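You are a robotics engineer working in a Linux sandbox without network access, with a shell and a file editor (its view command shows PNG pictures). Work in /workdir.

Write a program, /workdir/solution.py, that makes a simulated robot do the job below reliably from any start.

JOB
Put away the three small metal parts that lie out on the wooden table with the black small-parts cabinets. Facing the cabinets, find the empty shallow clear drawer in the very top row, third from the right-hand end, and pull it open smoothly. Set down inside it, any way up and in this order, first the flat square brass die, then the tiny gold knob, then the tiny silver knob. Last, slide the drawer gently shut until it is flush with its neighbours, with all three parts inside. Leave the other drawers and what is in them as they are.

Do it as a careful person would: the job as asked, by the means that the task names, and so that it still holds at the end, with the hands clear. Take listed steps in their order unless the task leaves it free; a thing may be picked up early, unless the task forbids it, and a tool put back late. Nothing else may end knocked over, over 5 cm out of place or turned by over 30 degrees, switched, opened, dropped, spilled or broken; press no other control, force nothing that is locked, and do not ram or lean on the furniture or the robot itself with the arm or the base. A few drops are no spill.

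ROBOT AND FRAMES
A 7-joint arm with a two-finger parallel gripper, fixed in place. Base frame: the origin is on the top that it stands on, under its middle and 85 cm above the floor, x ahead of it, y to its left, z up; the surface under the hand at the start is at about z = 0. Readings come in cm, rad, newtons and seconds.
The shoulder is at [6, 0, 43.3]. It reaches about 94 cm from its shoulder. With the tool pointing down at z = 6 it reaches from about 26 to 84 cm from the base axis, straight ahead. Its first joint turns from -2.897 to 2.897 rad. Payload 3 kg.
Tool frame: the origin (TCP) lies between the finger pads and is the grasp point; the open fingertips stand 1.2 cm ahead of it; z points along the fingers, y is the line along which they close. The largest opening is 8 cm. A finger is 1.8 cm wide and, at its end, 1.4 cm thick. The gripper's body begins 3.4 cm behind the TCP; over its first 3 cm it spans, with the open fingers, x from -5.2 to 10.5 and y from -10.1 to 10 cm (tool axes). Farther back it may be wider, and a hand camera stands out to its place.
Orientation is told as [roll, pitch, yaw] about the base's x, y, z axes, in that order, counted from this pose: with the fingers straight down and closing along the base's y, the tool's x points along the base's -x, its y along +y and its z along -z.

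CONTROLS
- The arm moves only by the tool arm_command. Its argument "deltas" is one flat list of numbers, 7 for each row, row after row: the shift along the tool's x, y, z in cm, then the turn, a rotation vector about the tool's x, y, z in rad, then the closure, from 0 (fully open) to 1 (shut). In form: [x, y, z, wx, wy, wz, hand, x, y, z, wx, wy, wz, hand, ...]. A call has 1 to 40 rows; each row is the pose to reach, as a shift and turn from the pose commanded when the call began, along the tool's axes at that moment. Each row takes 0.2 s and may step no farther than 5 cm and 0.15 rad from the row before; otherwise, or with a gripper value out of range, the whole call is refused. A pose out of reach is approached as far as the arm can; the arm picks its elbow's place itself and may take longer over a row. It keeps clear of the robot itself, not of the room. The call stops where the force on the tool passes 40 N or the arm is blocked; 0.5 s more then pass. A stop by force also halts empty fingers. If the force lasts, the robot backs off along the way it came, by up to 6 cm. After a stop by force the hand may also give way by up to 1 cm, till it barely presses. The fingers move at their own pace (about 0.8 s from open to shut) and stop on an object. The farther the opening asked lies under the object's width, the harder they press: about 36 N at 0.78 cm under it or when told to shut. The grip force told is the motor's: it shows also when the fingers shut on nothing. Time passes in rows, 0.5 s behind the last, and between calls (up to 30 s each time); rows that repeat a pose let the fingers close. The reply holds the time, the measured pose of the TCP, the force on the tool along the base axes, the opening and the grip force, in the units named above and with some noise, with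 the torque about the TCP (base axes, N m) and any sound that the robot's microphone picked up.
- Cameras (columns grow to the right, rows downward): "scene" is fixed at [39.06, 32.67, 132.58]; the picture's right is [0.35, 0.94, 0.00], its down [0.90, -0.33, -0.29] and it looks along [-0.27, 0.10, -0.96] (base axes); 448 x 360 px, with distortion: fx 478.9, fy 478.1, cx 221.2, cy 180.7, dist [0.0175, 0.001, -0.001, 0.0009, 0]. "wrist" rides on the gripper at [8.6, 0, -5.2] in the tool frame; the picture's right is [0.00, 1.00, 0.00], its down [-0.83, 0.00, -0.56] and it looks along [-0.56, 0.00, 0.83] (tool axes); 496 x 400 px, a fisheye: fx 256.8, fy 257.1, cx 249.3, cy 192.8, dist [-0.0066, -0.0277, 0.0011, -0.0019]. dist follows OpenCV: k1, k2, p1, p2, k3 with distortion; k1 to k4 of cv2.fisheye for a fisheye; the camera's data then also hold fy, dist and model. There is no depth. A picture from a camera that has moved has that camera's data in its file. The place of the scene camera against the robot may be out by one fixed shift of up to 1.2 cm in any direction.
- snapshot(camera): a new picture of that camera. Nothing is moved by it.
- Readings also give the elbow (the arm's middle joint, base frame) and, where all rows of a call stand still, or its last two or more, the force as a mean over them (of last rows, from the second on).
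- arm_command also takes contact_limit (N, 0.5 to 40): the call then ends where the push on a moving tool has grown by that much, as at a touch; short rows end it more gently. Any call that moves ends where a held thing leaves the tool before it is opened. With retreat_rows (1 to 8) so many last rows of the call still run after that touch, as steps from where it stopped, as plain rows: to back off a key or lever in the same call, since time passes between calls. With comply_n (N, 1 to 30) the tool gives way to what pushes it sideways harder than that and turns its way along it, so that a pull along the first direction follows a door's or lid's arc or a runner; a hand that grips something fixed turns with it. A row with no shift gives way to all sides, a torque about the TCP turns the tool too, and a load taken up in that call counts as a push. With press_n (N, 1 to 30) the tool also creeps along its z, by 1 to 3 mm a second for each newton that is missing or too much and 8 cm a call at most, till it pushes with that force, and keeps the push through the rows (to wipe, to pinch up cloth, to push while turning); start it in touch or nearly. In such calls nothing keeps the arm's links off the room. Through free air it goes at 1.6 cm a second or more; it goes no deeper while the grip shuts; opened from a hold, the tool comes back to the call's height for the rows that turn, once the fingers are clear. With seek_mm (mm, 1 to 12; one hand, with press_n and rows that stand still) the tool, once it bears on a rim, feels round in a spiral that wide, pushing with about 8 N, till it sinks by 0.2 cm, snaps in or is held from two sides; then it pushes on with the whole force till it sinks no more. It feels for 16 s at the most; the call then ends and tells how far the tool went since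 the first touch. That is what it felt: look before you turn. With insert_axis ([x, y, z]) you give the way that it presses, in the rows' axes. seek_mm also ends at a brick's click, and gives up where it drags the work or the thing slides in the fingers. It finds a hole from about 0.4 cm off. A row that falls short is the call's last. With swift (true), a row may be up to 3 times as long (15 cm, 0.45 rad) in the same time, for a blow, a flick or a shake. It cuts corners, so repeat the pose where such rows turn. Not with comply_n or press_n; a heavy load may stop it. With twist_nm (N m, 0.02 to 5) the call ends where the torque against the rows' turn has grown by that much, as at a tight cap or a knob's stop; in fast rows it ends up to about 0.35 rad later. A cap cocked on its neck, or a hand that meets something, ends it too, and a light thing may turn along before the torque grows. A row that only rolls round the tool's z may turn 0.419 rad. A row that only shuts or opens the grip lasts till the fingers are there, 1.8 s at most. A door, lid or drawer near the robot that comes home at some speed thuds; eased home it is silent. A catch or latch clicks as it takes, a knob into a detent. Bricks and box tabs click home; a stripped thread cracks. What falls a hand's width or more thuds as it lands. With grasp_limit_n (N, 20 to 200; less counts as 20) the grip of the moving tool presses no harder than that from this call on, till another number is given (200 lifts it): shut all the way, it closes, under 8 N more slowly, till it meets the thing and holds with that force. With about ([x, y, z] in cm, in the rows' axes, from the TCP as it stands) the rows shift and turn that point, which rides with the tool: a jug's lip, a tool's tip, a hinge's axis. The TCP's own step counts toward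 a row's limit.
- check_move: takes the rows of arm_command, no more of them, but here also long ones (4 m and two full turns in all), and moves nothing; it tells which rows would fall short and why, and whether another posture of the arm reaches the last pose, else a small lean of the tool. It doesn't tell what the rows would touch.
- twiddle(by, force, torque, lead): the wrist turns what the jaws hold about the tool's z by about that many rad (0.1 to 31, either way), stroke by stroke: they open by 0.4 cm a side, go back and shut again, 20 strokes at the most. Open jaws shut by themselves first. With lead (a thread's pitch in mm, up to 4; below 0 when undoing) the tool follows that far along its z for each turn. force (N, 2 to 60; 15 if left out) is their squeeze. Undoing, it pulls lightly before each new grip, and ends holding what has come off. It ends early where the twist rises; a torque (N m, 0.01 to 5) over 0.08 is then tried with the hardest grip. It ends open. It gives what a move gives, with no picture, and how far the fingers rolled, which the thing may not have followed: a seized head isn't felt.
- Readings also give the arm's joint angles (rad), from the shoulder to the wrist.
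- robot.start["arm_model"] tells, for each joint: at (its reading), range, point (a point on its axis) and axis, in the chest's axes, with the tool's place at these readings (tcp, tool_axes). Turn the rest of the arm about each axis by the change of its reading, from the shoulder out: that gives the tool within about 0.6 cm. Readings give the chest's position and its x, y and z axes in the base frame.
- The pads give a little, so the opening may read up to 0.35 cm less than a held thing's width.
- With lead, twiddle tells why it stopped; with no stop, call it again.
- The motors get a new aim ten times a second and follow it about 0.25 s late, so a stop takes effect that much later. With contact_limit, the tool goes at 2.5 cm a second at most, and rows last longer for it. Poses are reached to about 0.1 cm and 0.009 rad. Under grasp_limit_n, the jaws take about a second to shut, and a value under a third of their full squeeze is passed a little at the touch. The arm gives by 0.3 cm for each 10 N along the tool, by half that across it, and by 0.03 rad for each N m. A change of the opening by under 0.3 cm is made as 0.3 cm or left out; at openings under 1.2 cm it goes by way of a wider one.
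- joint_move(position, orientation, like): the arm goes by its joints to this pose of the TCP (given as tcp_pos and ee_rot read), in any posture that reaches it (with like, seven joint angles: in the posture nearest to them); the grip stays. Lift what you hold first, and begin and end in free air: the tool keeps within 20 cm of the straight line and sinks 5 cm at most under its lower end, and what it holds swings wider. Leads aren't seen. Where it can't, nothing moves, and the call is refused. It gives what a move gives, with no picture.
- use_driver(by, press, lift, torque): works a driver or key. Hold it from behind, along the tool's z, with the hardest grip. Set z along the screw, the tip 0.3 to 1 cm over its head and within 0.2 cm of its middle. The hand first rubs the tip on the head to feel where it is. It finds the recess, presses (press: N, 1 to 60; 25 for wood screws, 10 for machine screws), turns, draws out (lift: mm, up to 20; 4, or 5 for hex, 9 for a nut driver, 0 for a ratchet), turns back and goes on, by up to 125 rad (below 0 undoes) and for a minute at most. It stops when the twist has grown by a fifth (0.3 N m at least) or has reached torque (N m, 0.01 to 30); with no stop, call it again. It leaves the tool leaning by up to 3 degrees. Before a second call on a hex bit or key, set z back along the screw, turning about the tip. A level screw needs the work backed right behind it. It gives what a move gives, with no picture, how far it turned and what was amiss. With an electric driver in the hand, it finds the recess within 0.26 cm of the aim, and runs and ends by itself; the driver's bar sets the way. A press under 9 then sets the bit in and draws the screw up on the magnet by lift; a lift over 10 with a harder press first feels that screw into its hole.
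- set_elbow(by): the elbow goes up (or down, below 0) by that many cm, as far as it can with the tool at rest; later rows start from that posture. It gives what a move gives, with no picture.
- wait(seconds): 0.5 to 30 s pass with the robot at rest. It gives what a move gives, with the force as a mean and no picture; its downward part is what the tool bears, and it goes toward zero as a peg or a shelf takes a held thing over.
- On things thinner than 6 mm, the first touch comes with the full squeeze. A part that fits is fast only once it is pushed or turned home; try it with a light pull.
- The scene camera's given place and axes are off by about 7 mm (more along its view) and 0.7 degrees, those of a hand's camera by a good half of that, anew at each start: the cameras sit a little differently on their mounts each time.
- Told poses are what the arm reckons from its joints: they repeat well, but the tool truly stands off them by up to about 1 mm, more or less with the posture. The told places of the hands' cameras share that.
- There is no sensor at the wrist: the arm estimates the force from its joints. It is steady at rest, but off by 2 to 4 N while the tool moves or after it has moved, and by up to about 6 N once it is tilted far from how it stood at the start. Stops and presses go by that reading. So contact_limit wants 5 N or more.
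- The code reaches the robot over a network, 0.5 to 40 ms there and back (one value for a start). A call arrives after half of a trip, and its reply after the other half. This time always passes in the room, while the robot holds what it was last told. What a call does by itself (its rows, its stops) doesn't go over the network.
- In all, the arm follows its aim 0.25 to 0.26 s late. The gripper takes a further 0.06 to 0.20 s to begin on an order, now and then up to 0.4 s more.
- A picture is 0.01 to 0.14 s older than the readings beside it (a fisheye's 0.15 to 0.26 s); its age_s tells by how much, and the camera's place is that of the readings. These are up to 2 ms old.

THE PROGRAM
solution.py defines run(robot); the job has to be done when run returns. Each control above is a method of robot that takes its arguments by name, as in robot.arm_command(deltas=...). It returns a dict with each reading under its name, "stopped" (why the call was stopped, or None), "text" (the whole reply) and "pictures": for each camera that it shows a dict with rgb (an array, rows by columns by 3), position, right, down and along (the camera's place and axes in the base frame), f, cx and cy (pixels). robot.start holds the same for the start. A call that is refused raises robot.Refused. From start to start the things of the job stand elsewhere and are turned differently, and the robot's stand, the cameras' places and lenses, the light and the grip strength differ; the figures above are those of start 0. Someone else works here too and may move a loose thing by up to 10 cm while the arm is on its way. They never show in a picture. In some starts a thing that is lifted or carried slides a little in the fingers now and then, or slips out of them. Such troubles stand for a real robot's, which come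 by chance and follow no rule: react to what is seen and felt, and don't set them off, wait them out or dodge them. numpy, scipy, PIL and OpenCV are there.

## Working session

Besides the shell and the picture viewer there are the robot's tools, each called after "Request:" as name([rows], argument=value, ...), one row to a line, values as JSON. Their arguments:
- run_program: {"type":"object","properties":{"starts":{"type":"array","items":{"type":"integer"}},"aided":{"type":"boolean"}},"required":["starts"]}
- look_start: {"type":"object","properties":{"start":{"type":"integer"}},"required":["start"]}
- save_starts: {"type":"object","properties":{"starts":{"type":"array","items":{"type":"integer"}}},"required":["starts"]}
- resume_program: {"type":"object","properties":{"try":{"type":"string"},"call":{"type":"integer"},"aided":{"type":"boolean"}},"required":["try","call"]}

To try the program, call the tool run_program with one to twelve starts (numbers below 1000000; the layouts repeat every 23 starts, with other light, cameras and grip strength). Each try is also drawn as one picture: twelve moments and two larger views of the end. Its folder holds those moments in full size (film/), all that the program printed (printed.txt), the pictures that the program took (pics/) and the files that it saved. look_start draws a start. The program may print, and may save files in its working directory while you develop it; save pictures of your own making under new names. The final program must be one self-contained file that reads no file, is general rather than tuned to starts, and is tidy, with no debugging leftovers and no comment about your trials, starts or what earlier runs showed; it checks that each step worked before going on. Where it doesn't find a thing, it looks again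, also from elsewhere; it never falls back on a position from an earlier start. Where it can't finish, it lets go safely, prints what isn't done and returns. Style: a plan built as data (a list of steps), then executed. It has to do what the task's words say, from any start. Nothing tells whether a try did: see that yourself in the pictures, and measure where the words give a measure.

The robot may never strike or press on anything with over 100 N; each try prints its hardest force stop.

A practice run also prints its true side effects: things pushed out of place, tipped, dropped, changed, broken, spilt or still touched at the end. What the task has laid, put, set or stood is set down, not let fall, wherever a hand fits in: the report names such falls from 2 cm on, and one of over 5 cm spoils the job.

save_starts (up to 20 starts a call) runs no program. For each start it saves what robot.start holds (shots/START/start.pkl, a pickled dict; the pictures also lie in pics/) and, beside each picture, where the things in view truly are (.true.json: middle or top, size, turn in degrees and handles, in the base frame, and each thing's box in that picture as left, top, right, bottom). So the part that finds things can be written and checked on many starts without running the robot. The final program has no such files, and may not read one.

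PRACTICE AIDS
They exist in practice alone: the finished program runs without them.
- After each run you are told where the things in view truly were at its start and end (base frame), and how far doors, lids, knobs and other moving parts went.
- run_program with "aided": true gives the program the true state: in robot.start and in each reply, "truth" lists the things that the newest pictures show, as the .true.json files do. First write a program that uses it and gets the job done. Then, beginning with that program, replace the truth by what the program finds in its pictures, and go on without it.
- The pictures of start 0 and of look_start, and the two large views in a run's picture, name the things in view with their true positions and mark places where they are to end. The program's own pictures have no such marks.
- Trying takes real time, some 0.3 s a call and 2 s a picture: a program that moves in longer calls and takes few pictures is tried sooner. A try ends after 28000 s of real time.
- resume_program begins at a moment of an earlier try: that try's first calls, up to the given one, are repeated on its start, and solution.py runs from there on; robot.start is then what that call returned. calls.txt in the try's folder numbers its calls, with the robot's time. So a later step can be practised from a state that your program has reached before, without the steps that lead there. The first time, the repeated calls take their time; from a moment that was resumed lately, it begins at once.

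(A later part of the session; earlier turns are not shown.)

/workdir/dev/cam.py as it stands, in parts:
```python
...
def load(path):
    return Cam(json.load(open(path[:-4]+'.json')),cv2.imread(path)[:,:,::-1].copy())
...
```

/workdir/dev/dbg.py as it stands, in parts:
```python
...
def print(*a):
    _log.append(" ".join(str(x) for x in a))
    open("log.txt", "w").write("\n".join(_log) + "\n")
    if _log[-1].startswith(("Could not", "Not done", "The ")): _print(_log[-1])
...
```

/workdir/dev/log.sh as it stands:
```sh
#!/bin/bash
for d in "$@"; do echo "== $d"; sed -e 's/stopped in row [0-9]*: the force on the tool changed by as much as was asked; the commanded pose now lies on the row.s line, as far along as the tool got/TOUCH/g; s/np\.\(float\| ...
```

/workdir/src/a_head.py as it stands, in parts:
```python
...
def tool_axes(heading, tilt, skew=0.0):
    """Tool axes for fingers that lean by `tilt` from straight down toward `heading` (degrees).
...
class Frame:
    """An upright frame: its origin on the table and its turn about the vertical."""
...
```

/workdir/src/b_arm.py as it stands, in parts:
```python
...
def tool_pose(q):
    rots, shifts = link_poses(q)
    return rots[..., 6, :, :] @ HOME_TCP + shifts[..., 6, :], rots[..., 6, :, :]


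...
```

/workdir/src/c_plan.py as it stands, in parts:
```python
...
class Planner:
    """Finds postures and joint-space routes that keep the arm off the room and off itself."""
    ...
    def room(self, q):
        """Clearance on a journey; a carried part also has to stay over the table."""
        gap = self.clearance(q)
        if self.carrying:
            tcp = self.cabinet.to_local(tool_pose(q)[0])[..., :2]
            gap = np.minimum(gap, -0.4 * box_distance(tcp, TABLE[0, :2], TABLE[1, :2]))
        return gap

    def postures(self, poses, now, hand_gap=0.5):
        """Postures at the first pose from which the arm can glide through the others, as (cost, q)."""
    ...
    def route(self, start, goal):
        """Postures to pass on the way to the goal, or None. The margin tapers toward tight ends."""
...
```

Request:
run_program(starts=[20,2])

```text
start 20: the program ran to its end; ended at 460 s after 291 calls; force stops 0; side effects: none; picture: runs/027_start20/film.png
truly, at the start (base frame, cm): third top second small parts cabinet drawer middle [30.2, 39.5, 54.9], slid to 0.0 (shut 0.0, open 12.5); brass die middle [29.4, -2.2, 0.6], turned 44.0 degrees; lid knob middle [54.1, 11.9, 1.1], turned 64.0 degrees; fourth top right small parts cabinet drawer middle [4.6, 39.5, 54.9], slid to 0.0 (shut 0.0, open 12.5); third top left small parts cabinet drawer middle [20.5, 39.5, 54.9], slid to 0.0 (shut 0.0, open 12.5); fourth top third small parts cabinet drawer middle [-5.1, 39.5, 54.9], slid to 0.0 (shut 0.0, open 12.5); fourth second right small parts cabinet drawer middle [4.6, 39.5, 47.6], slid to 0.0 (shut 0.0, open 12.5); third second left small parts cabinet drawer middle [20.5, 39.5, 47.6], slid to 0.0 (shut 0.0, open 12.5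); fourth second third small parts cabinet drawer middle [-5.1, 39.5, 47.6], slid to 0.0 (shut 0.0, open 12.5); fourth top second small parts cabinet drawer middle [-14.8, 39.5, 54.9], slid to 0.0 (shut 0.0, open 12.5); fourth third right small parts cabinet drawer middle [4.6, 39.5, 40.3], slid to 0.0 (shut 0.0, open 12.5); third second second small parts cabinet drawer middle [30.2, 39.5, 47.6], slid to 0.0 (shut 0.0, open 12.5); fourth second second small parts cabinet drawer middle [-14.8, 39.5, 47.6], slid to 0.0 (shut 0.0, open 12.5); third third left small parts cabinet drawer middle [20.5, 39.5, 40.3], slid to 0.0 (shut 0.0, open 12.5); fourth third third small parts cabinet drawer middle [-5.1, 39.5, 40.3], slid to 0.0 (shut 0.0, open 12.5); third top third small parts cabinet drawer middle [39.9, 39.5, 54.9], slid to 0.0 (shut 0.0, open 12.5)
truly, at the end (base frame, cm): 
truly, parts that move: third top second small parts cabinet drawer slides from 0 (shut) to 125 (open) mm: 0 at the start, 0 to 122.4 on the way, 0 at the end; fourth top right small parts cabinet drawer slides from 0 (shut) to 125 (open) mm: 0 at the start, 0 to 0 on the way, 0 at the end; third top left small parts cabinet drawer slides from 0 (shut) to 125 (open) mm: 0 at the start, 0 to 0 on the way, 0 at the end; fourth top third small parts cabinet drawer slides from 0 (shut) to 125 (open) mm: 0 at the start, 0 to 0 on the way, 0 at the end; fourth second right small parts cabinet drawer slides from 0 (shut) to 125 (open) mm: 0 at the start, 0 to 0 on the way, 0 at the end; third second left small parts cabinet drawer slides from 0 (shut) to 125 (open) mm: 0 at the start, 0 to 0 on the way, 0 at the end; fourth second third small parts cabinet drawer slides from 0 (shut) to 125 (open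) mm: 0 at the start, 0 to 0 on the way, 0 at the end; fourth top second small parts cabinet drawer slides from 0 (shut) to 125 (open) mm: 0 at the start, 0 to 0 on the way, 0 at the end
Could not put the gold knob into the drawer: there is no way to carry the gold knob to the drawer.
The three parts are in the drawer, and it is shut.

start 2: the program ran to its end; ended at 97 s after 96 calls; force stops 0; side effects: none; picture: runs/027_start2/film.png
truly, at the start (base frame, cm): third top second small parts cabinet drawer middle [30.2, 39.5, 54.9], slid to 0.0 (shut 0.0, open 12.5); brass die middle [26.0, -0.2, 0.6], turned -30.0 degrees; lid knob middle [30.9, -1.8, 1.1], turned -2.0 degrees; third top left small parts cabinet drawer middle [20.5, 39.5, 54.9], slid to 0.0 (shut 0.0, open 12.5); fourth top right small parts cabinet drawer middle [4.6, 39.5, 54.9], slid to 0.0 (shut 0.0, open 12.5); third second left small parts cabinet drawer middle [20.5, 39.5, 47.6], slid to 0.0 (shut 0.0, open 12.5); third top third small parts cabinet drawer middle [39.9, 39.5, 54.9], slid to 0.0 (shut 0.0, open 12.5); third second second small parts cabinet drawer middle [30.2, 39.5, 47.6], slid to 0.0 (shut 0.0, open 12.5); fourth second right small parts cabinet drawer middle [4.6, 39.5, 47.6], slid to 0.0 (shut 0.0, open 12.5); fourth top third small parts cabinet drawer middle [-5.1, 39.5, 54.9], slid to 0.0 (shut 0.0, open 12.5); third second third small parts cabinet drawer middle [39.9, 39.5, 47.6], slid to 0.0 (shut 0.0, open 12.5); third third left small parts cabinet drawer middle [20.5, 39.5, 40.3], slid to 0.0 (shut 0.0, open 12.5); fourth second third small parts cabinet drawer middle [-5.1, 39.5, 47.6], slid to 0.0 (shut 0.0, open 12.5); third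 top right small parts cabinet drawer middle [49.6, 39.5, 54.9], slid to 0.0 (shut 0.0, open 12.5); third third second small parts cabinet drawer middle [30.2, 39.5, 40.3], slid to 0.0 (shut 0.0, open 12.5); fourth third right small parts cabinet drawer middle [4.6, 39.5, 40.3], slid to 0.0 (shut 0.0, open 12.5)
truly, at the end (base frame, cm): third top second small parts cabinet drawer middle [30.2, 39.5, 54.9], slid to 0.0 (shut 0.0, open 12.5); brass die middle [26.0, -0.2, 0.6], turned -30.0 degrees; lid knob middle [30.9, -1.8, 1.1], turned -2.0 degrees; lid knob middle [9.1, 11.6, 1.1], turned 140.0 degrees; satin lining middle [51.7, 0.6, 0.1], its own corners [[59.1, 7.5, 0.1], [45.3, 7.8, 0.1], [44.5, -5.9, 0.1], [58.3, -6.2, 0.2]], 100% lying open; third third small parts cabinet drawer middle [39.9, 39.5, 10.2], slid to 0.0 (shut 0.0, open 12.5); second third small parts cabinet drawer middle [39.9, 39.5, 17.5], slid to 0.0 (shut 0.0, open 12.5); third second small parts cabinet drawer middle [30.2, 39.5, 10.2], slid to 0.0 (shut 0.0, open 12.5); bottom third small parts cabinet drawer middle [39.9, 39.5, 2.9], slid to 0.0 (shut 0.0, open 12.5); box hinge leaf middle [39.9, 39.0, 1.2], turned to 0.0 degrees (shut 0.0, open 150.0); second second small parts cabinet drawer middle [30.2, 39.5, 17.5], slid to 0.0 (shut 0.0, open 12.5); bottom second small parts cabinet drawer middle [30.2, 39.5, 2.9], slid to 0.0 (shut 0.0, open 12.5); box hinge middle [39.9, 40.0, 1.5], turned 180.0 degrees; third right small parts cabinet drawer middle [49.6, 39.5, 10.2], slid to 0.0 (shut 0.0, open 12.5); second right small parts cabinet drawer middle [49.6, 39.5, 17.5], slid to 0.0 (shut 0.0, open 12.5); top third small parts cabinet drawer middle [39.9, 39.5, 24.8], slid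 to 0.0 (shut 0.0, open 12.5)
truly, parts that move: third top second small parts cabinet drawer slides from 0 (shut) to 125 (open) mm: 0 at the start, 0 to 0 on the way, 0 at the end; third top left small parts cabinet drawer slides from 0 (shut) to 125 (open) mm: 0 at the start, 0 to 0 on the way, 0 at the end; fourth top right small parts cabinet drawer slides from 0 (shut) to 125 (open) mm: 0 at the start, 0 to 0 on the way, 0 at the end; third second left small parts cabinet drawer slides from 0 (shut) to 125 (open) mm: 0 at the start, 0 to 0 on the way, 0 at the end; third top third small parts cabinet drawer slides from 0 (shut) to 125 (open) mm: 0 at the start, 0 to 0 on the way, 0 at the end; third second second small parts cabinet drawer slides from 0 (shut) to 125 (open) mm: 0 at the start, 0 to 0 on the way, 0 at the end; fourth second right small parts cabinet drawer slides from 0 (shut) to 125 (open) mm: 0 at the start, 0 to 0 on the way, 0 at the end; fourth top third small parts cabinet drawer slides from 0 (shut) to 125 (open) mm: 0 at the start, 0 to 0 on the way, 0 at the end
Could not make sure that the silver knob is within reach: the silver knob lies out of the hand's reach.
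Could not make sure that the silver knob is within reach: the silver knob lies out of the hand's reach.
Not done: make sure that the silver knob is within reach; pull the drawer open; put the brass die into the drawer; put the gold knob into the drawer; put the silver knob into the drawer; slide the drawer shut.
```

```bash
cd /workdir; dev/log.sh 027_start20 027_start2
```

```text
== 027_start20
refit [30.04 32.1   6.28] [ 0.1  -0.02  0.73 -0.   -0.    0.  ] 80
seen {'die': 'die', ([29.24, -2.21,  0.6 ]), angle=(45), score=(0.82)), 'gold': 'gold', ([8.4 , 9.88, 1.45]), angle=None, score=(0.77)), 'silver': 'silver', ([8.42, 9.87, 1.45]), angle=None, score=(0.63))}
found 1 'gold', ([ 8.1 , 10.05,  1.45]), angle=None, score=(0.84))
close Grasp(heading=(135), tilt=55, skew=0, reach=0.5) 'die', ([29.28, -2.1 ,  0.6 ]), angle=(45), score=(0.85))
grip 3.98 None [30.47 -3.22  1.95] [30.44 -3.26  1.87]
lift 3.98 None
lowered [0.07 0.01 0.04] 3.95 None
found 1 'die', ([38.1 ,  1.99,  2.  ]), angle=(-2), score=(0.81))
close Grasp(heading=(268), tilt=15, skew=0, reach=2.3) 'die', ([38.08,  1.95,  2.  ]), angle=(-1), score=(0.77))
grip 3.95 None [38.06  1.92  4.31] [38.08  1.95  4.3 ]
lift 3.95 None
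rake (([11.6 , 10.05,  4.48]), ([[-0.19,  0.  , -0.98],
       [ 0.  ,  1.  ,  0.  ],
       [ 0.98,  0.  , -0.19]]))
  at [16.11  9.99  4.91] [16.1  10.05  5.  ] [1.6 2.9 2.7]
  at [11.83 10.06  4.83] [11.8  10.05  4.9 ] [3.1 0.9 2.9]
  at [11.6  10.01  4.53] [11.6  10.05  4.48] [2.8 1.9 2.8]
  at [19.54 10.07  4.47] [19.6  10.05  4.48] [ 2.7  1.3 -0.1]
  at [19.34 10.1   6.23] [19.3  10.05  6.2 ] [1.8 0.5 0.7]
  at [27.06 10.04 11.03] [27.1  10.05 11.  ] [0.4 0.7 1.2]
lowered [ 0.08 -0.02  0.13] 3.95 None
found 1 'die', ([30.29, 10.14,  0.6 ]), angle=(-1), score=(0.88))
found 1 'gold', ([13.63, 10.01,  1.45]), angle=None, score=(0.65))
found 2 'silver', ([53.99, 11.77,  1.45]), angle=None, score=(0.61))
refit [30.04 32.06  6.28] [ 0.07 -0.08  0.73 -0.    0.    0.  ] 96
feel 0.00 TOUCH [ 0.4 -0.9  0.8]
tab 5.53 [ 3.7  -0.19  0.6 ] [ 0.12 -1.68 56.83]
pulled 5.55 [-3.4  -1.11  0.3 ] [  0.04 -13.9   56.84]
changed False
close Grasp(heading=(179), tilt=33, skew=0, reach=0.5) 'die', ([30.3 , 10.14,  0.6 ]), angle=(-1), score=(0.87))
grip 3.95 None [31.41 10.18  1.99] [31.39 10.12  1.95]
lift 3.95 None
carried 3.95 None
lowered [-0.01  0.    0.18] 3.95 None
changed 19.18
close Grasp(heading=(187.68), tilt=48, skew=0, reach=0.5) 'gold', ([13.76,  9.99,  1.45]), angle=None, score=(0.68))
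grip 1.4 None [14.11 10.06  1.8 ] [14.12 10.04  1.78]
lift 1.4 None
carried 1.38 None
lowered [0.03 0.01 4.49] 1.38 TOUCH
lowered [-0.03  0.03  0.12] 1.35 None
changed 0.0
found 1 'gold', ([30.32, 13.87,  1.45]), angle=None, score=(0.69))
close Grasp(heading=(-150.30), tilt=0, skew=0, reach=0.5) 'gold', ([30.29, 13.94,  1.45]), angle=None, score=(0.81))
grip 1.4 None [30.29 13.91  1.96] [30.29 13.94  1.95]
lift 1.4 None
carried 1.4 None
Could not put the gold knob into the drawer: there is no way to carry the gold knob to the drawer.
lowered [0.02 0.04 0.05] 1.38 None
found 1 'gold', ([30.03, 14.28,  1.45]), angle=None, score=(0.79))
close Grasp(heading=(-149.27), tilt=0, skew=0, reach=0.5) 'gold', ([29.96, 14.29,  1.45]), angle=None, score=(0.82))
grip 1.4 None [29.93 14.29  1.92] [29.96 14.29  1.95]
lift 1.4 None
carried 1.35 None
lowered [0.03 0.01 0.09] 1.35 None
changed 2.52
close Grasp(heading=(-143.71), tilt=0, skew=0, reach=0.5) 'silver', ([53.97, 11.91,  1.45]), angle=None, score=(0.69))
grip 1.4 None [53.97 11.96  1.95] [53.97 11.91  1.95]
  ! 393.4 stopped in row 6: the held thing left the tool; the commanded pose is now the measured one [53.99 11.85  8.95] 0.0
lift 0.0 stopped in row 6: the held thing left the tool; the commanded pose is now the measured one
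dropped at [53.99 11.84  8.94]
found 1 'silver', ([49.7 ,  8.99,  1.45]), angle=None, score=(0.52))
close Grasp(heading=(-168.37), tilt=0, skew=0, reach=0.5) 'silver', ([49.08,  8.89,  1.45]), angle=None, score=(0.55))
grip 1.4 None [49.04  8.91  1.92] [49.08  8.89  1.95]
lift 1.25 None
carried 1.2 None
lowered [-0.02 -0.05  0.02] 1.2 None
changed 3.5
  ~ 452.7 ['heard: click']
feel -0.00 TOUCH [ 1.1 -0.8 -0.6]
The three parts are in the drawer, and it is shut.
== 027_start2
refit [30.07 31.98  6.28] [ 0.49 -0.05 -0.35  0.   -0.   -0.  ] 82
seen {'die': 'die', ([25.85, -0.32,  0.6 ]), angle=(60), score=(0.84)), 'gold': 'gold', ([30.75, -1.92,  1.45]), angle=None, score=(0.88)), 'silver': 'silver', ([ 9.25, 11.42,  1.45]), angle=None, score=(0.83))}
found 1 'silver', ([ 9.03, 11.54,  1.45]), angle=None, score=(0.77))
found 1 'silver', ([ 9.07, 11.46,  1.45]), angle=None, score=(0.73))
found 1 'silver', ([ 9.11, 11.49,  1.45]), angle=None, score=(0.69))
found 1 'silver', ([ 9.11, 11.48,  1.45]), angle=None, score=(0.72))
found 1 'silver', ([ 9.08, 11.47,  1.45]), angle=None, score=(0.71))
Could not make sure that the silver knob is within reach: the silver knob lies out of the hand's reach.
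found 1 'silver', ([ 9.08, 11.47,  1.45]), angle=None, score=(0.72))
found 1 'silver', ([ 9.07, 11.45,  1.45]), angle=None, score=(0.74))
found 1 'silver', ([ 9.07, 11.47,  1.45]), angle=None, score=(0.73))
found 1 'silver', ([ 9.03, 11.48,  1.45]), angle=None, score=(0.77))
found 1 'silver', ([ 8.92, 11.43,  1.45]), angle=None, score=(0.72))
Could not make sure that the silver knob is within reach: the silver knob lies out of the hand's reach.
Not done: make sure that the silver knob is within reach; pull the drawer open; put the brass die into the drawer; put the gold knob into the drawer; put the silver knob into the drawer; slide the drawer shut.
```

```bash
cd /workdir; cat > /tmp/t4.py <<'E'
import sys,time; sys.path.insert(0,'/workdir/dev')
from lib import *
S=pickle.load(open('runs/027_start20/shots.pkl','rb'))
F=Frame(30.04,32.06,0)
for i,(shot,q,w,l) in enumerate(S):
    p,R=tool_pose(q)
    if abs(p[0]-30.2)<1 and abs(p[1]-14)<1 and p[2]<12:
        pl=Planner(F,{}); pl.margin=2.5; pl.drawer_out=True; pl.carrying=True
        print(i,p,q,pl.room(q))
        poses=F.poses([((0,-10.6,64.8),tool_axes(270,0)),((0,-10.6,55.8),tool_axes(270,0))])
        C=pl.postures(poses,q); print(len(C))
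        for c,g in C[:3]:
            t=time.time(); r=[pl.route(q,g) for _ in range(4)]; print(round(c,2),g,pl.room(g),[x and len(x) for x in r],round(time.time()-t,1))
E
python3 /tmp/t4.py; grep -n "joint_move" runs/027_start20/calls.txt | wc -l; awk 'NR>=205 && NR<=225' runs/027_start20/calls.txt | cut -c1-150
```

```text
20 [30.33 13.87  8.97] [ 2.16 -0.86 -2.17  2.79 -1.84  0.71  1.18] 3.856689640122428
13
0.99 [ 2.14 -1.12 -0.63  2.08 -0.62  2.01 -0.04] 2.8000000000000114 [3, 3, 3, 3] 2.2
0.99 [ 2.06 -1.08 -0.62  2.09 -0.59  1.97 -0.09] 2.8000000000000114 [3, 2, 3, 3] 1.8
0.99 [ 2.06 -1.07 -0.62  2.09 -0.58  1.97 -0.09] 2.8000000000000114 [3, 3, 3, 3] 2.2
22 [30.06 14.27  8.98] [ 2.2  -0.83 -2.19  2.79 -1.84  0.67  1.19] 3.863268066417951
13
1.0 [ 2.13 -1.12 -0.62  2.08 -0.62  2.01 -0.04] 2.799999999999983 [3, 3, 3, 3] 2.3
1.0 [ 2.06 -1.07 -0.62  2.09 -0.58  1.97 -0.09] 2.8000000000000114 [3, 2, 4, 3] 1.9
1.01 [ 2.25 -1.19 -0.63  2.07 -0.67  2.08  0.04] 2.7999999999999545 [4, 3, 4, 4] 2.7
113
205 317.6 s joint_move
206 319.6 s joint_move
207 321.7 s arm_command
208 325.4 s arm_command
209 326.5 s arm_command
210 328.7 s arm_command
211 330.0 s arm_command
212 331.5 s joint_move
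213 333.0 s joint_move
214 334.1 s wait
215 334.1 s snapshot
216 335.4 s arm_command
217 337.1 s joint_move
218 338.6 s joint_move
219 339.6 s wait
220 339.6 s snapshot
221 341.5 s arm_command
222 343.6 s arm_command
223 344.9 s arm_command
224 346.6 s arm_command
225 348.4 s arm_command
```

```bash
cd /workdir && ls src dev && wc -l src/*.py && cat src/a_head.py src/b_arm.py src/c_plan.py
```

```text
dev:
base.py
cam.py
data.py
dbg.py
e1.py
e2.py
e3.py
e4.py
e5.py
e6.py
e7.py
ed.py
fit1.py
fit2.py
handm.py
kin.py
lib.py
log.sh
mk.sh
parts.pkl
reg.py
sheet.py
show.py
x.sh
x_survey.py
xbase.py

src:
a_head.py
b_arm.py
c_plan.py
d_cam.py
e_cabinet.py
f_parts.py
g_grasp.py
h_job.py
  103 src/a_head.py
   92 src/b_arm.py
  220 src/c_plan.py
   92 src/d_cam.py
  118 src/e_cabinet.py
  196 src/f_parts.py
  135 src/g_grasp.py
  481 src/h_job.py
 1437 total
"""Put the brass die, the gold knob and the silver knob away in the empty top drawer.

Lengths are in cm. The cabinet frame has its origin on the table under the middle of the
drawer's front, X to the right of someone facing the cabinets, Y into them and Z up.
"""
import collections
import itertools

import cv2
import numpy as np
from scipy import ndimage
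from scipy.optimize import least_squares, minimize
from scipy.sparse.csgraph import dijkstra
from scipy.spatial.transform import Rotation


class Trouble(Exception):
    """A step that could not be done."""


# ---------------------------------------------------------------- geometry

RIGHT, INWARD, UP = np.eye(3)
TOOL_DOWN = np.diag([-1.0, 1.0, -1.0])


def unit(v):
    v = np.asarray(v, float)
    return v / np.linalg.norm(v, axis=-1, keepdims=True)


def turn(rotvec):
    return Rotation.from_rotvec(rotvec).as_matrix()


def rotvec_of(matrices):
    flat = Rotation.from_matrix(matrices.reshape(-1, 3, 3)).as_rotvec()
    return flat.reshape(matrices.shape[:-1])


def tool_axes(heading, tilt, skew=0.0):
    """Tool axes for fingers that lean by `tilt` from straight down toward `heading` (degrees).

    The hand camera is on the side of `heading`. `skew` then swings the fingers about the tool's x.
    """
    h, t, s = np.radians([heading, tilt, skew])
    return turn([0, 0, h + np.pi]) @ turn([0, t, 0]) @ TOOL_DOWN @ turn([s, 0, 0])


def box_distance(points, low, high):
    d = np.maximum(low - points, points - high)
    return np.linalg.norm(np.maximum(d, 0), axis=-1) + np.minimum(d.max(-1), 0)


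def box_entry(origin, rays, low, high):
    """Distance along each ray to the box (inf for a miss) and the axis of the face it meets."""
    with np.errstate(divide="ignore", invalid="ignore"):
        a, b = (low - origin) / rays, (high - origin) / rays
    near = np.minimum(a, b)
    enter, leave = near.max(-1), np.maximum(a, b).min(-1)
    return np.where((enter < leave) & (enter > 0), enter, np.inf), near.argmax(-1)


class Frame:
    """An upright frame: its origin on the table and its turn about the vertical."""

    def __init__(self, x, y, yaw):
        self.pose = np.array([x, y, yaw], float)
        self.origin = np.array([x, y, 0.0])
        self.axes = turn([0, 0, yaw])
        self.heading = np.degrees(yaw)

    def to_base(self, points):
        return np.asarray(points, float) @ self.axes.T + self.origin

    def to_local(self, points):
        return (np.asarray(points, float) - self.origin) @ self.axes

    def poses(self, moves):
        """Base-frame tool poses for (position, tool axes) given in this frame."""
        return [(self.to_base(position), self.axes @ axes) for position, axes in moves]

    def shifted(self, offset):
        return Frame(*self.to_base(offset)[:2], self.pose[2])


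# ---------------------------------------------------------------- the furniture (cabinet frame)

CABINET_TOP = 60.05
CABINETS = np.array([[[-15.0, 0, 0], [25.0, 15.5, CABINET_TOP]],
                     [[-60.0, 0, 0], [-20.0, 15.5, CABINET_TOP]]])
TABLE = np.array([[-68.0, -43.0, -5.0], [31.8, 17.0, 0.0]])
SURROUNDINGS = np.array([[[-200, 16.0, -90], [200, 60, 250]],      # wall
                         [[34.0, -32, -90], [90, 20, 20]],         # machine beside the table
                         [[-200, -200, -90], [-76, 20, 250]]])     # shelving
BAR_DEPTH = 0.27
UPRIGHT_BARS = (-4.85, 4.85, 14.55)
LEVEL_BARS = (52.4, 45.05, 37.8, 30.0, 22.2, 14.85, 7.5)
COLUMNS = (-9.7, 0.0, 9.7, 19.4)
ROWS = (56.2, 48.9, 41.6, 34.3, 26.2, 18.9, 11.6, 4.3)
TAB_HEIGHT, TAB_WIDTH, TAB_LENGTH = 56.5, 5.57, 1.6
DRAWER_FLOOR, DRAWER_RIM, DRAWER_HALF_WIDTH = 53.2, 59.2, 4.15
DRAWER_TRAVEL = 12.25


# ---------------------------------------------------------------- the arm (base frame)

JOINT_AXES = np.array([[0, 0, 1.0], [0, 1, 0]] * 4)[:7]
JOINT_POINTS = np.array([[6, 0, 43.3], [6, 0, 43.3], [6, 0, 74.9], [14.25, 0, 74.9],
                         [6, 0, 113.3], [6, 0, 113.3], [-2.8, 0, 113.3]])
HOME_TCP = np.array([-2.8, 0, 133.99])
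JOINT_LOW = np.array([-2.862, -1.728, -2.862, 0.105, -2.862, -0.576, -3.648])
JOINT_HIGH = np.array([2.862, 1.728, 2.862, 3.037, 2.862, 3.124, 2.077])
PLATE = np.array([[-21.0, -13.5, 7.0], [14.4, 21.3, 10.0]])
POSTS = ((0, 0, 11, 0, 7), (6, 0, 8.6, 10, 24), (-16, 16.3, 3.5, 10, 200))  # x, y, radius, foot, top

# Link, centre (with all joints at zero) and radius of the balls that cover the arm and the hand.
BALLS = np.array([
    (0, 6, 0, 27, 6.5), (0, 6, -3, 35, 6.5), (0, 6, -7.5, 43.3, 6.3),
    (1, 6, 0, 43.3, 6.5), (1, 6, 7.5, 43.3, 6.3), (1, 6, 3.5, 52, 6.5), (1, 6, 0, 60, 6.3),
    (2, 6, 0, 66, 6.3), (2, 10, 3, 71, 6.5), (2, 14.25, 5.8, 74.9, 6.3),
    (3, 14.25, -5.8, 74.9, 6.3), (3, 14.25, 0, 74.9, 6), (3, 10, -3, 79, 6.5), (3, 6, 0, 84, 6.3),
    (4, 6, 0, 90, 6.3), (4, 6, 3, 95, 5.5), (4, 6, 8, 100, 3.8), (4, 6, 9, 106, 4),
    (4, 6, 8.3, 113.3, 5.3), (4, 6, 4, 113.3, 5.2),
    (5, 6, -0.5, 113.3, 5.2), (5, 1.6, 0, 113.3, 5.5), (5, -2.8, 0, 109.5, 5.2), (5, -2.8, 0, 115, 5),
    (6, -2.8, 0, 119.5, 4.8)]
    + [(6, *(HOME_TCP + (x, y, z)), r) for x, y, z, r in (
        (0, -8, -6, 3.2), (0, -4, -6, 3.2), (0, 0, -6, 3.2), (0, 4, -6, 3.2), (0, 8, -6, 3.2),
        (0, -7, -11, 4), (0, 0, -9.5, 3.8), (0, 7, -9, 3.5), (-3.8, 0, -6.2, 2.7),
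        (9.3, 0, -6.3, 2.4), (5.5, 0, -8.5, 2.2), (0, -4.7, -0.6, 2.1), (0, 4.7, -0.6, 2.1), (0, 0, 0, 2.5))])
BALL_LINK = BALLS[:, 0].astype(int)
BALL_RADIUS = BALLS[:, 4]
ARM_BALLS = np.arange(len(BALLS)) < 25


def stand_distance(points):
    """Distance to the robot's stand: its plate, the pedestal, the arm's foot and the mast."""
    x, y, z = np.moveaxis(points, -1, 0)
    return np.min([box_distance(points, *PLATE)]
                  + [np.max([np.hypot(x - px, y - py) - radius, foot - z, z - top], 0)
                     for px, py, radius, foot, top in POSTS], 0)


def link_poses(q):
    """Rotation and shift of each link, for any stack of postures."""
    q = np.asarray(q, float)
    shape = q.shape[:-1]
    rot, shift = np.broadcast_to(np.eye(3), shape + (3, 3)), np.zeros(shape + (3,))
    rots, shifts = [], []
    for i, point in enumerate(JOINT_POINTS):
        a, b, k = (2, 0, 1) if i % 2 else (0, 1, 2)
        joint = np.zeros(shape + (3, 3))
        joint[..., a, a] = joint[..., b, b] = np.cos(q[..., i])
        joint[..., b, a] = np.sin(q[..., i])
        joint[..., a, b] = -joint[..., b, a]
        joint[..., k, k] = 1
        turned = rot @ joint
        rot, shift = turned, shift + rot @ point - turned @ point
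        rots.append(rot)
        shifts.append(shift)
    return np.stack(rots, -3), np.stack(shifts, -2)


def tool_pose(q):
    rots, shifts = link_poses(q)
    return rots[..., 6, :, :] @ HOME_TCP + shifts[..., 6, :], rots[..., 6, :, :]


def ball_centres(q):
    rots, shifts = link_poses(q)
    return (rots[..., BALL_LINK, :, :] @ BALLS[:, 1:4, None])[..., 0] + shifts[..., BALL_LINK, :]


def solve_postures(position, axes, seeds, rounds=40, margin=0.03):
    """Least-change joint angles for a tool pose from each seed, and which of them reach it."""
    q = np.array(seeds, float).reshape(-1, 7)
    low, high = JOINT_LOW + margin, JOINT_HIGH - margin
    for done in range(rounds + 1):
        rots, shifts = link_poses(q)
        tcp = rots[:, 6] @ HOME_TCP + shifts[:, 6]
        miss = np.hstack([(position - tcp) / 25, rotvec_of(axes @ rots[:, 6].transpose(0, 2, 1))])
        error = np.linalg.norm(miss, axis=1)
        if done == rounds or error.max() < 2e-4:
            break
        axis = (rots @ JOINT_AXES[..., None])[..., 0]
        point = (rots @ JOINT_POINTS[..., None])[..., 0] + shifts
        jacobian = np.concatenate([np.cross(axis, tcp[:, None] - point) / 25, axis], 2)
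        free = np.ones_like(q)
        for _ in range(2):
            j = jacobian * free[..., None]
            step = (j @ np.linalg.solve(j.transpose(0, 2, 1) @ j + 2e-3 * np.eye(6), miss[..., None]))[..., 0]
            free = free * ~(((q <= low) & (step < 0)) | ((q >= high) & (step > 0)))
        step *= np.minimum(1, 0.5 / (abs(step).max(1, keepdims=True) + 1e-9))
        q = np.clip(q + step, low, high)
    return q, error < 2e-3


# ---------------------------------------------------------------- planning

JOINT_WEIGHT = np.array([1.5, 1.5, 1.2, 1.2, 0.7, 0.7, 0.5])
LINK_GAP = BALL_LINK[None] - BALL_LINK[:, None]
SELF_PAIRS = np.nonzero((LINK_GAP >= 4) | ((BALL_LINK[:, None] == 4) & (BALL_RADIUS < 2.45)[None]))


class Planner:
    """Finds postures and joint-space routes that keep the arm off the room and off itself."""

    def __init__(self, cabinet, parts):
        self.cabinet = cabinet
        self.parts = parts
        self.drawer_out = False
        self.carrying = False
        self.margin = 4.0
        self.rng = np.random.default_rng(1)

    def boxes(self, parts_anywhere):
        boxes = [*CABINETS, *SURROUNDINGS, TABLE + [[0, 0, 0], [0, 0, 2.3 * parts_anywhere]]]
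        boxes += [self.cabinet.to_local(part.centre) + [[-2] * 3, [2] * 3] for part in self.parts.values()]
        if self.drawer_out:
            boxes.append([[-4.6, -DRAWER_TRAVEL - 2, DRAWER_FLOOR - 0.6], [4.6, 0, DRAWER_RIM + 0.3]])
        return np.array(boxes)

    def clearance(self, q, with_hand=True):
        """The least gap of each posture. Without the hand, only the arm's links count."""
        centres = ball_centres(q)
        boxes = self.boxes(with_hand)
        local = self.cabinet.to_local(centres)
        gap = box_distance(local[..., None, :], boxes[:, 0], boxes[:, 1]).min(-1)
        gap = np.minimum(gap, np.where(BALL_LINK > 2, stand_distance(centres), np.inf)) - BALL_RADIUS
        a, b = SELF_PAIRS
        own = np.linalg.norm(centres[..., a, :] - centres[..., b, :], axis=-1) - BALL_RADIUS[a] - BALL_RADIUS[b]
        if not with_hand:
            gap, own = gap[..., ARM_BALLS], own[..., ARM_BALLS[b]]
        return np.minimum(gap.min(-1), own.min(-1) + max(self.margin - 2, 0))

    def room(self, q):
        """Clearance on a journey; a carried part also has to stay over the table."""
        gap = self.clearance(q)
        if self.carrying:
            tcp = self.cabinet.to_local(tool_pose(q)[0])[..., :2]
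            gap = np.minimum(gap, -0.4 * box_distance(tcp, TABLE[0, :2], TABLE[1, :2]))
        return gap

    def postures(self, poses, now, hand_gap=0.5):
        """Postures at the first pose from which the arm can glide through the others, as (cost, q)."""
        seeds = np.vstack([now, now + self.rng.normal(0, 0.5, (15, 7)),
                           self.rng.uniform(JOINT_LOW, JOINT_HIGH, (32, 7))])
        first, ok = solve_postures(*poses[0], seeds, margin=0.25)
        if ok.sum() < 4:
            first, ok = solve_postures(*poses[0], np.vstack([first, seeds]), margin=0.1)
        first = first[ok]
        first = first[self.clearance(first) > hand_gap]
        if not len(first):
            return []
        q, gap, worst_step = first, self.clearance(first, False), np.zeros(len(first))
        slack = np.minimum(q - JOINT_LOW, JOINT_HIGH - q).min(1)
        for begin, end in zip(poses, poses[1:]):
            for pose in poses_between(begin, end, 2.0, 0.12):
                following, ok = solve_postures(*pose, q, rounds=8)
                worst_step = np.maximum(worst_step, abs(following - q).max(1))
                q = following
                gap = np.where(ok, np.minimum(gap, self.clearance(q, False)), -1)
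                slack = np.minimum(slack, np.minimum(q - JOINT_LOW, JOINT_HIGH - q).min(1))
        cost = (0.35 * np.linalg.norm((first - now) * JOINT_WEIGHT, axis=1) + 2 * worst_step
                + 0.4 * np.maximum(4 - gap, 0) + 6 * np.maximum(0.25 - slack, 0))
        good = (gap > 0.5) & (slack > 0.05) & (worst_step < 0.35)
        return sorted(zip(cost[good], first[good]), key=lambda item: item[0])

    def route(self, start, goal):
        """Postures to pass on the way to the goal, or None. The margin tapers toward tight ends."""
        ends = np.array([start, goal])
        end_gaps = self.room(ends) - 0.3

        def safe(q):
            away = np.linalg.norm((q[:, None] - ends) * JOINT_WEIGHT, axis=2)
            return self.room(q) >= np.minimum(self.margin, (end_gaps + 4 * away).min(1))

        def passable(a, b):
            return safe(np.linspace(a, b, int(np.linalg.norm((b - a) * JOINT_WEIGHT) / 0.05) + 2)).all()

        if passable(start, goal):
            return [goal]
        for spread in (0.25, 0.5, 0.9):
            nodes = start + self.rng.random((600, 1)) * (goal - start) + self.rng.normal(0, spread, (600, 7))
            nodes = np.clip(nodes, JOINT_LOW + 0.15, JOINT_HIGH - 0.15)
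            nodes = np.vstack([ends, nodes[safe(nodes)][:120]])
            length = np.linalg.norm((nodes[:, None] - nodes) * JOINT_WEIGHT, axis=2)
            length = length ** 1.3 + 0.3
            known = set()
            for _ in range(250):
                total, before = dijkstra(length, indices=0, return_predecessors=True)
                if np.isinf(total[1]):
                    break
                path = [1]
                while path[0]:
                    path.insert(0, before[path[0]])
                for a, b in zip(path, path[1:]):
                    if (a, b) not in known and not passable(nodes[a], nodes[b]):
                        length[a, b] = length[b, a] = np.inf
                        break
                    known.add((a, b))
                else:
                    route = [start]
                    while len(path) > 1:
                        far = next(i for i in range(len(path) - 1, 0, -1)
                                   if i == 1 or passable(route[-1], nodes[path[i]]))
                        path = path[far:]
                        route.append(nodes[path[0]])
                    return route[1:]
        return None


def poses_between(begin, end, step, angle):
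    (p0, r0), (p1, r1) = begin, end
    rotvec = rotvec_of(r0.T @ r1)
    count = int(max(np.linalg.norm(p1 - p0) / step, np.linalg.norm(rotvec) / angle)) + 1
    return [(p0 + t * (p1 - p0), r0 @ turn(t * rotvec)) for t in np.arange(1, count + 1) / count]


# ---------------------------------------------------------------- moving

class Arm:
    """The robot's controls in terms of base-frame poses, with the latest readings."""

    def __init__(self, robot):
        self.robot = robot
        self.planner = None
        self.note(robot.start)
        self.closure = float(np.clip(1 - self.width / 8, 0, 1))

    def note(self, reply):
        self.position = np.array(reply["tcp_pos"], float)
        self.axes = Rotation.from_euler("xyz", reply["ee_rot"]).as_matrix() @ TOOL_DOWN
        self.q = np.array(reply["joint angles"], float)
        self.width = reply["width"]
        self.force = np.array(reply["ft_force"], float)
        self.stopped = reply.get("stopped")

    def rest(self, seconds=0.5):
        self.note(self.robot.wait(seconds=seconds))

    def dropped(self):
        """Whether the fingers have been told to grip and have shut on nothing."""
        if self.closure == 1 and self.stopped:
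            self.rest(1.0)
        return self.closure == 1 and self.width < 0.4

    def snapshot(self, camera="wrist"):
        self.rest()
        return self.robot.snapshot(camera=camera)["pictures"][camera]

    def glide(self, position, axes=None, speed=6.0, eased=False, **options):
        """Move the tool in a straight line at `speed` cm/s. Tells whether it arrived."""
        axes = self.axes if axes is None else axes
        shift, rotvec = (position - self.position) @ self.axes, rotvec_of(self.axes.T @ axes)
        rows = max(np.linalg.norm(shift) / (0.2 * speed), np.linalg.norm(rotvec) / 0.07) * (1.5 if eased else 1)
        count = min(int(rows) + 1, 40)
        share = np.arange(1, count + 1) / count
        if eased:
            share = share ** 2 * (3 - 2 * share)
        deltas = np.c_[share[:, None] * np.r_[shift, rotvec], np.full(count, self.closure)]
        self.note(self.robot.arm_command(deltas=deltas.ravel().tolist(), **options))
        return not self.stopped and np.linalg.norm(self.position - position) < 0.4

    def set_fingers(self, opening, **options):
        self.closure = float(np.clip(1 - opening / 8, 0, 1))
        self.note(self.robot.arm_command(deltas=([0.0] * 6 + [self.closure]) * 2, **options))

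    def hop(self, q):
        position, axes = tool_pose(q)
        angles = Rotation.from_matrix(axes @ TOOL_DOWN).as_euler("xyz")
        try:
            self.note(self.robot.joint_move(position=position.tolist(), orientation=angles.tolist(),
                                            like=q.tolist()))
        except self.robot.Refused:
            return False
        return not self.stopped and abs(self.q - q).max() < 0.15

    def travel(self, goal):
        """Go to a posture through free air, in short joint moves. Tells whether it arrived."""
        self.planner.carrying = self.closure == 1
        for _ in range(3):
            route = self.planner.route(self.q, goal)
            if route is None:
                return False
            hops = [q for a, b in zip([self.q] + route, route)
                    for q in np.linspace(a, b, int(abs((b - a) * JOINT_WEIGHT).max() / 0.8) + 2)[1:]]
            for q in hops:
                arrived = self.hop(q)
                if self.dropped():
                    return False
                if not arrived:
                    break
            else:
                return True
        return False

    def take_up(self, options, hand_gap=0.5):
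        """Go to the first pose of the cheapest feasible option, each being (cost, poses, tag).

        Returns that option's poses and tag, or None if none can be reached.
        """
        choices = []
        for extra, poses, tag in sorted(options, key=lambda option: option[0]):
            if choices and extra + 0.5 > choices[0][0]:
                break
            choices += [(extra + cost, q, poses, tag)
                        for cost, q in self.planner.postures(poses, self.q, hand_gap)[:3]]
            choices.sort(key=lambda choice: choice[0])
        for _, q, poses, tag in choices[:6]:
            if self.travel(q):
                return poses, tag
            if self.dropped():
                break
        return None
```

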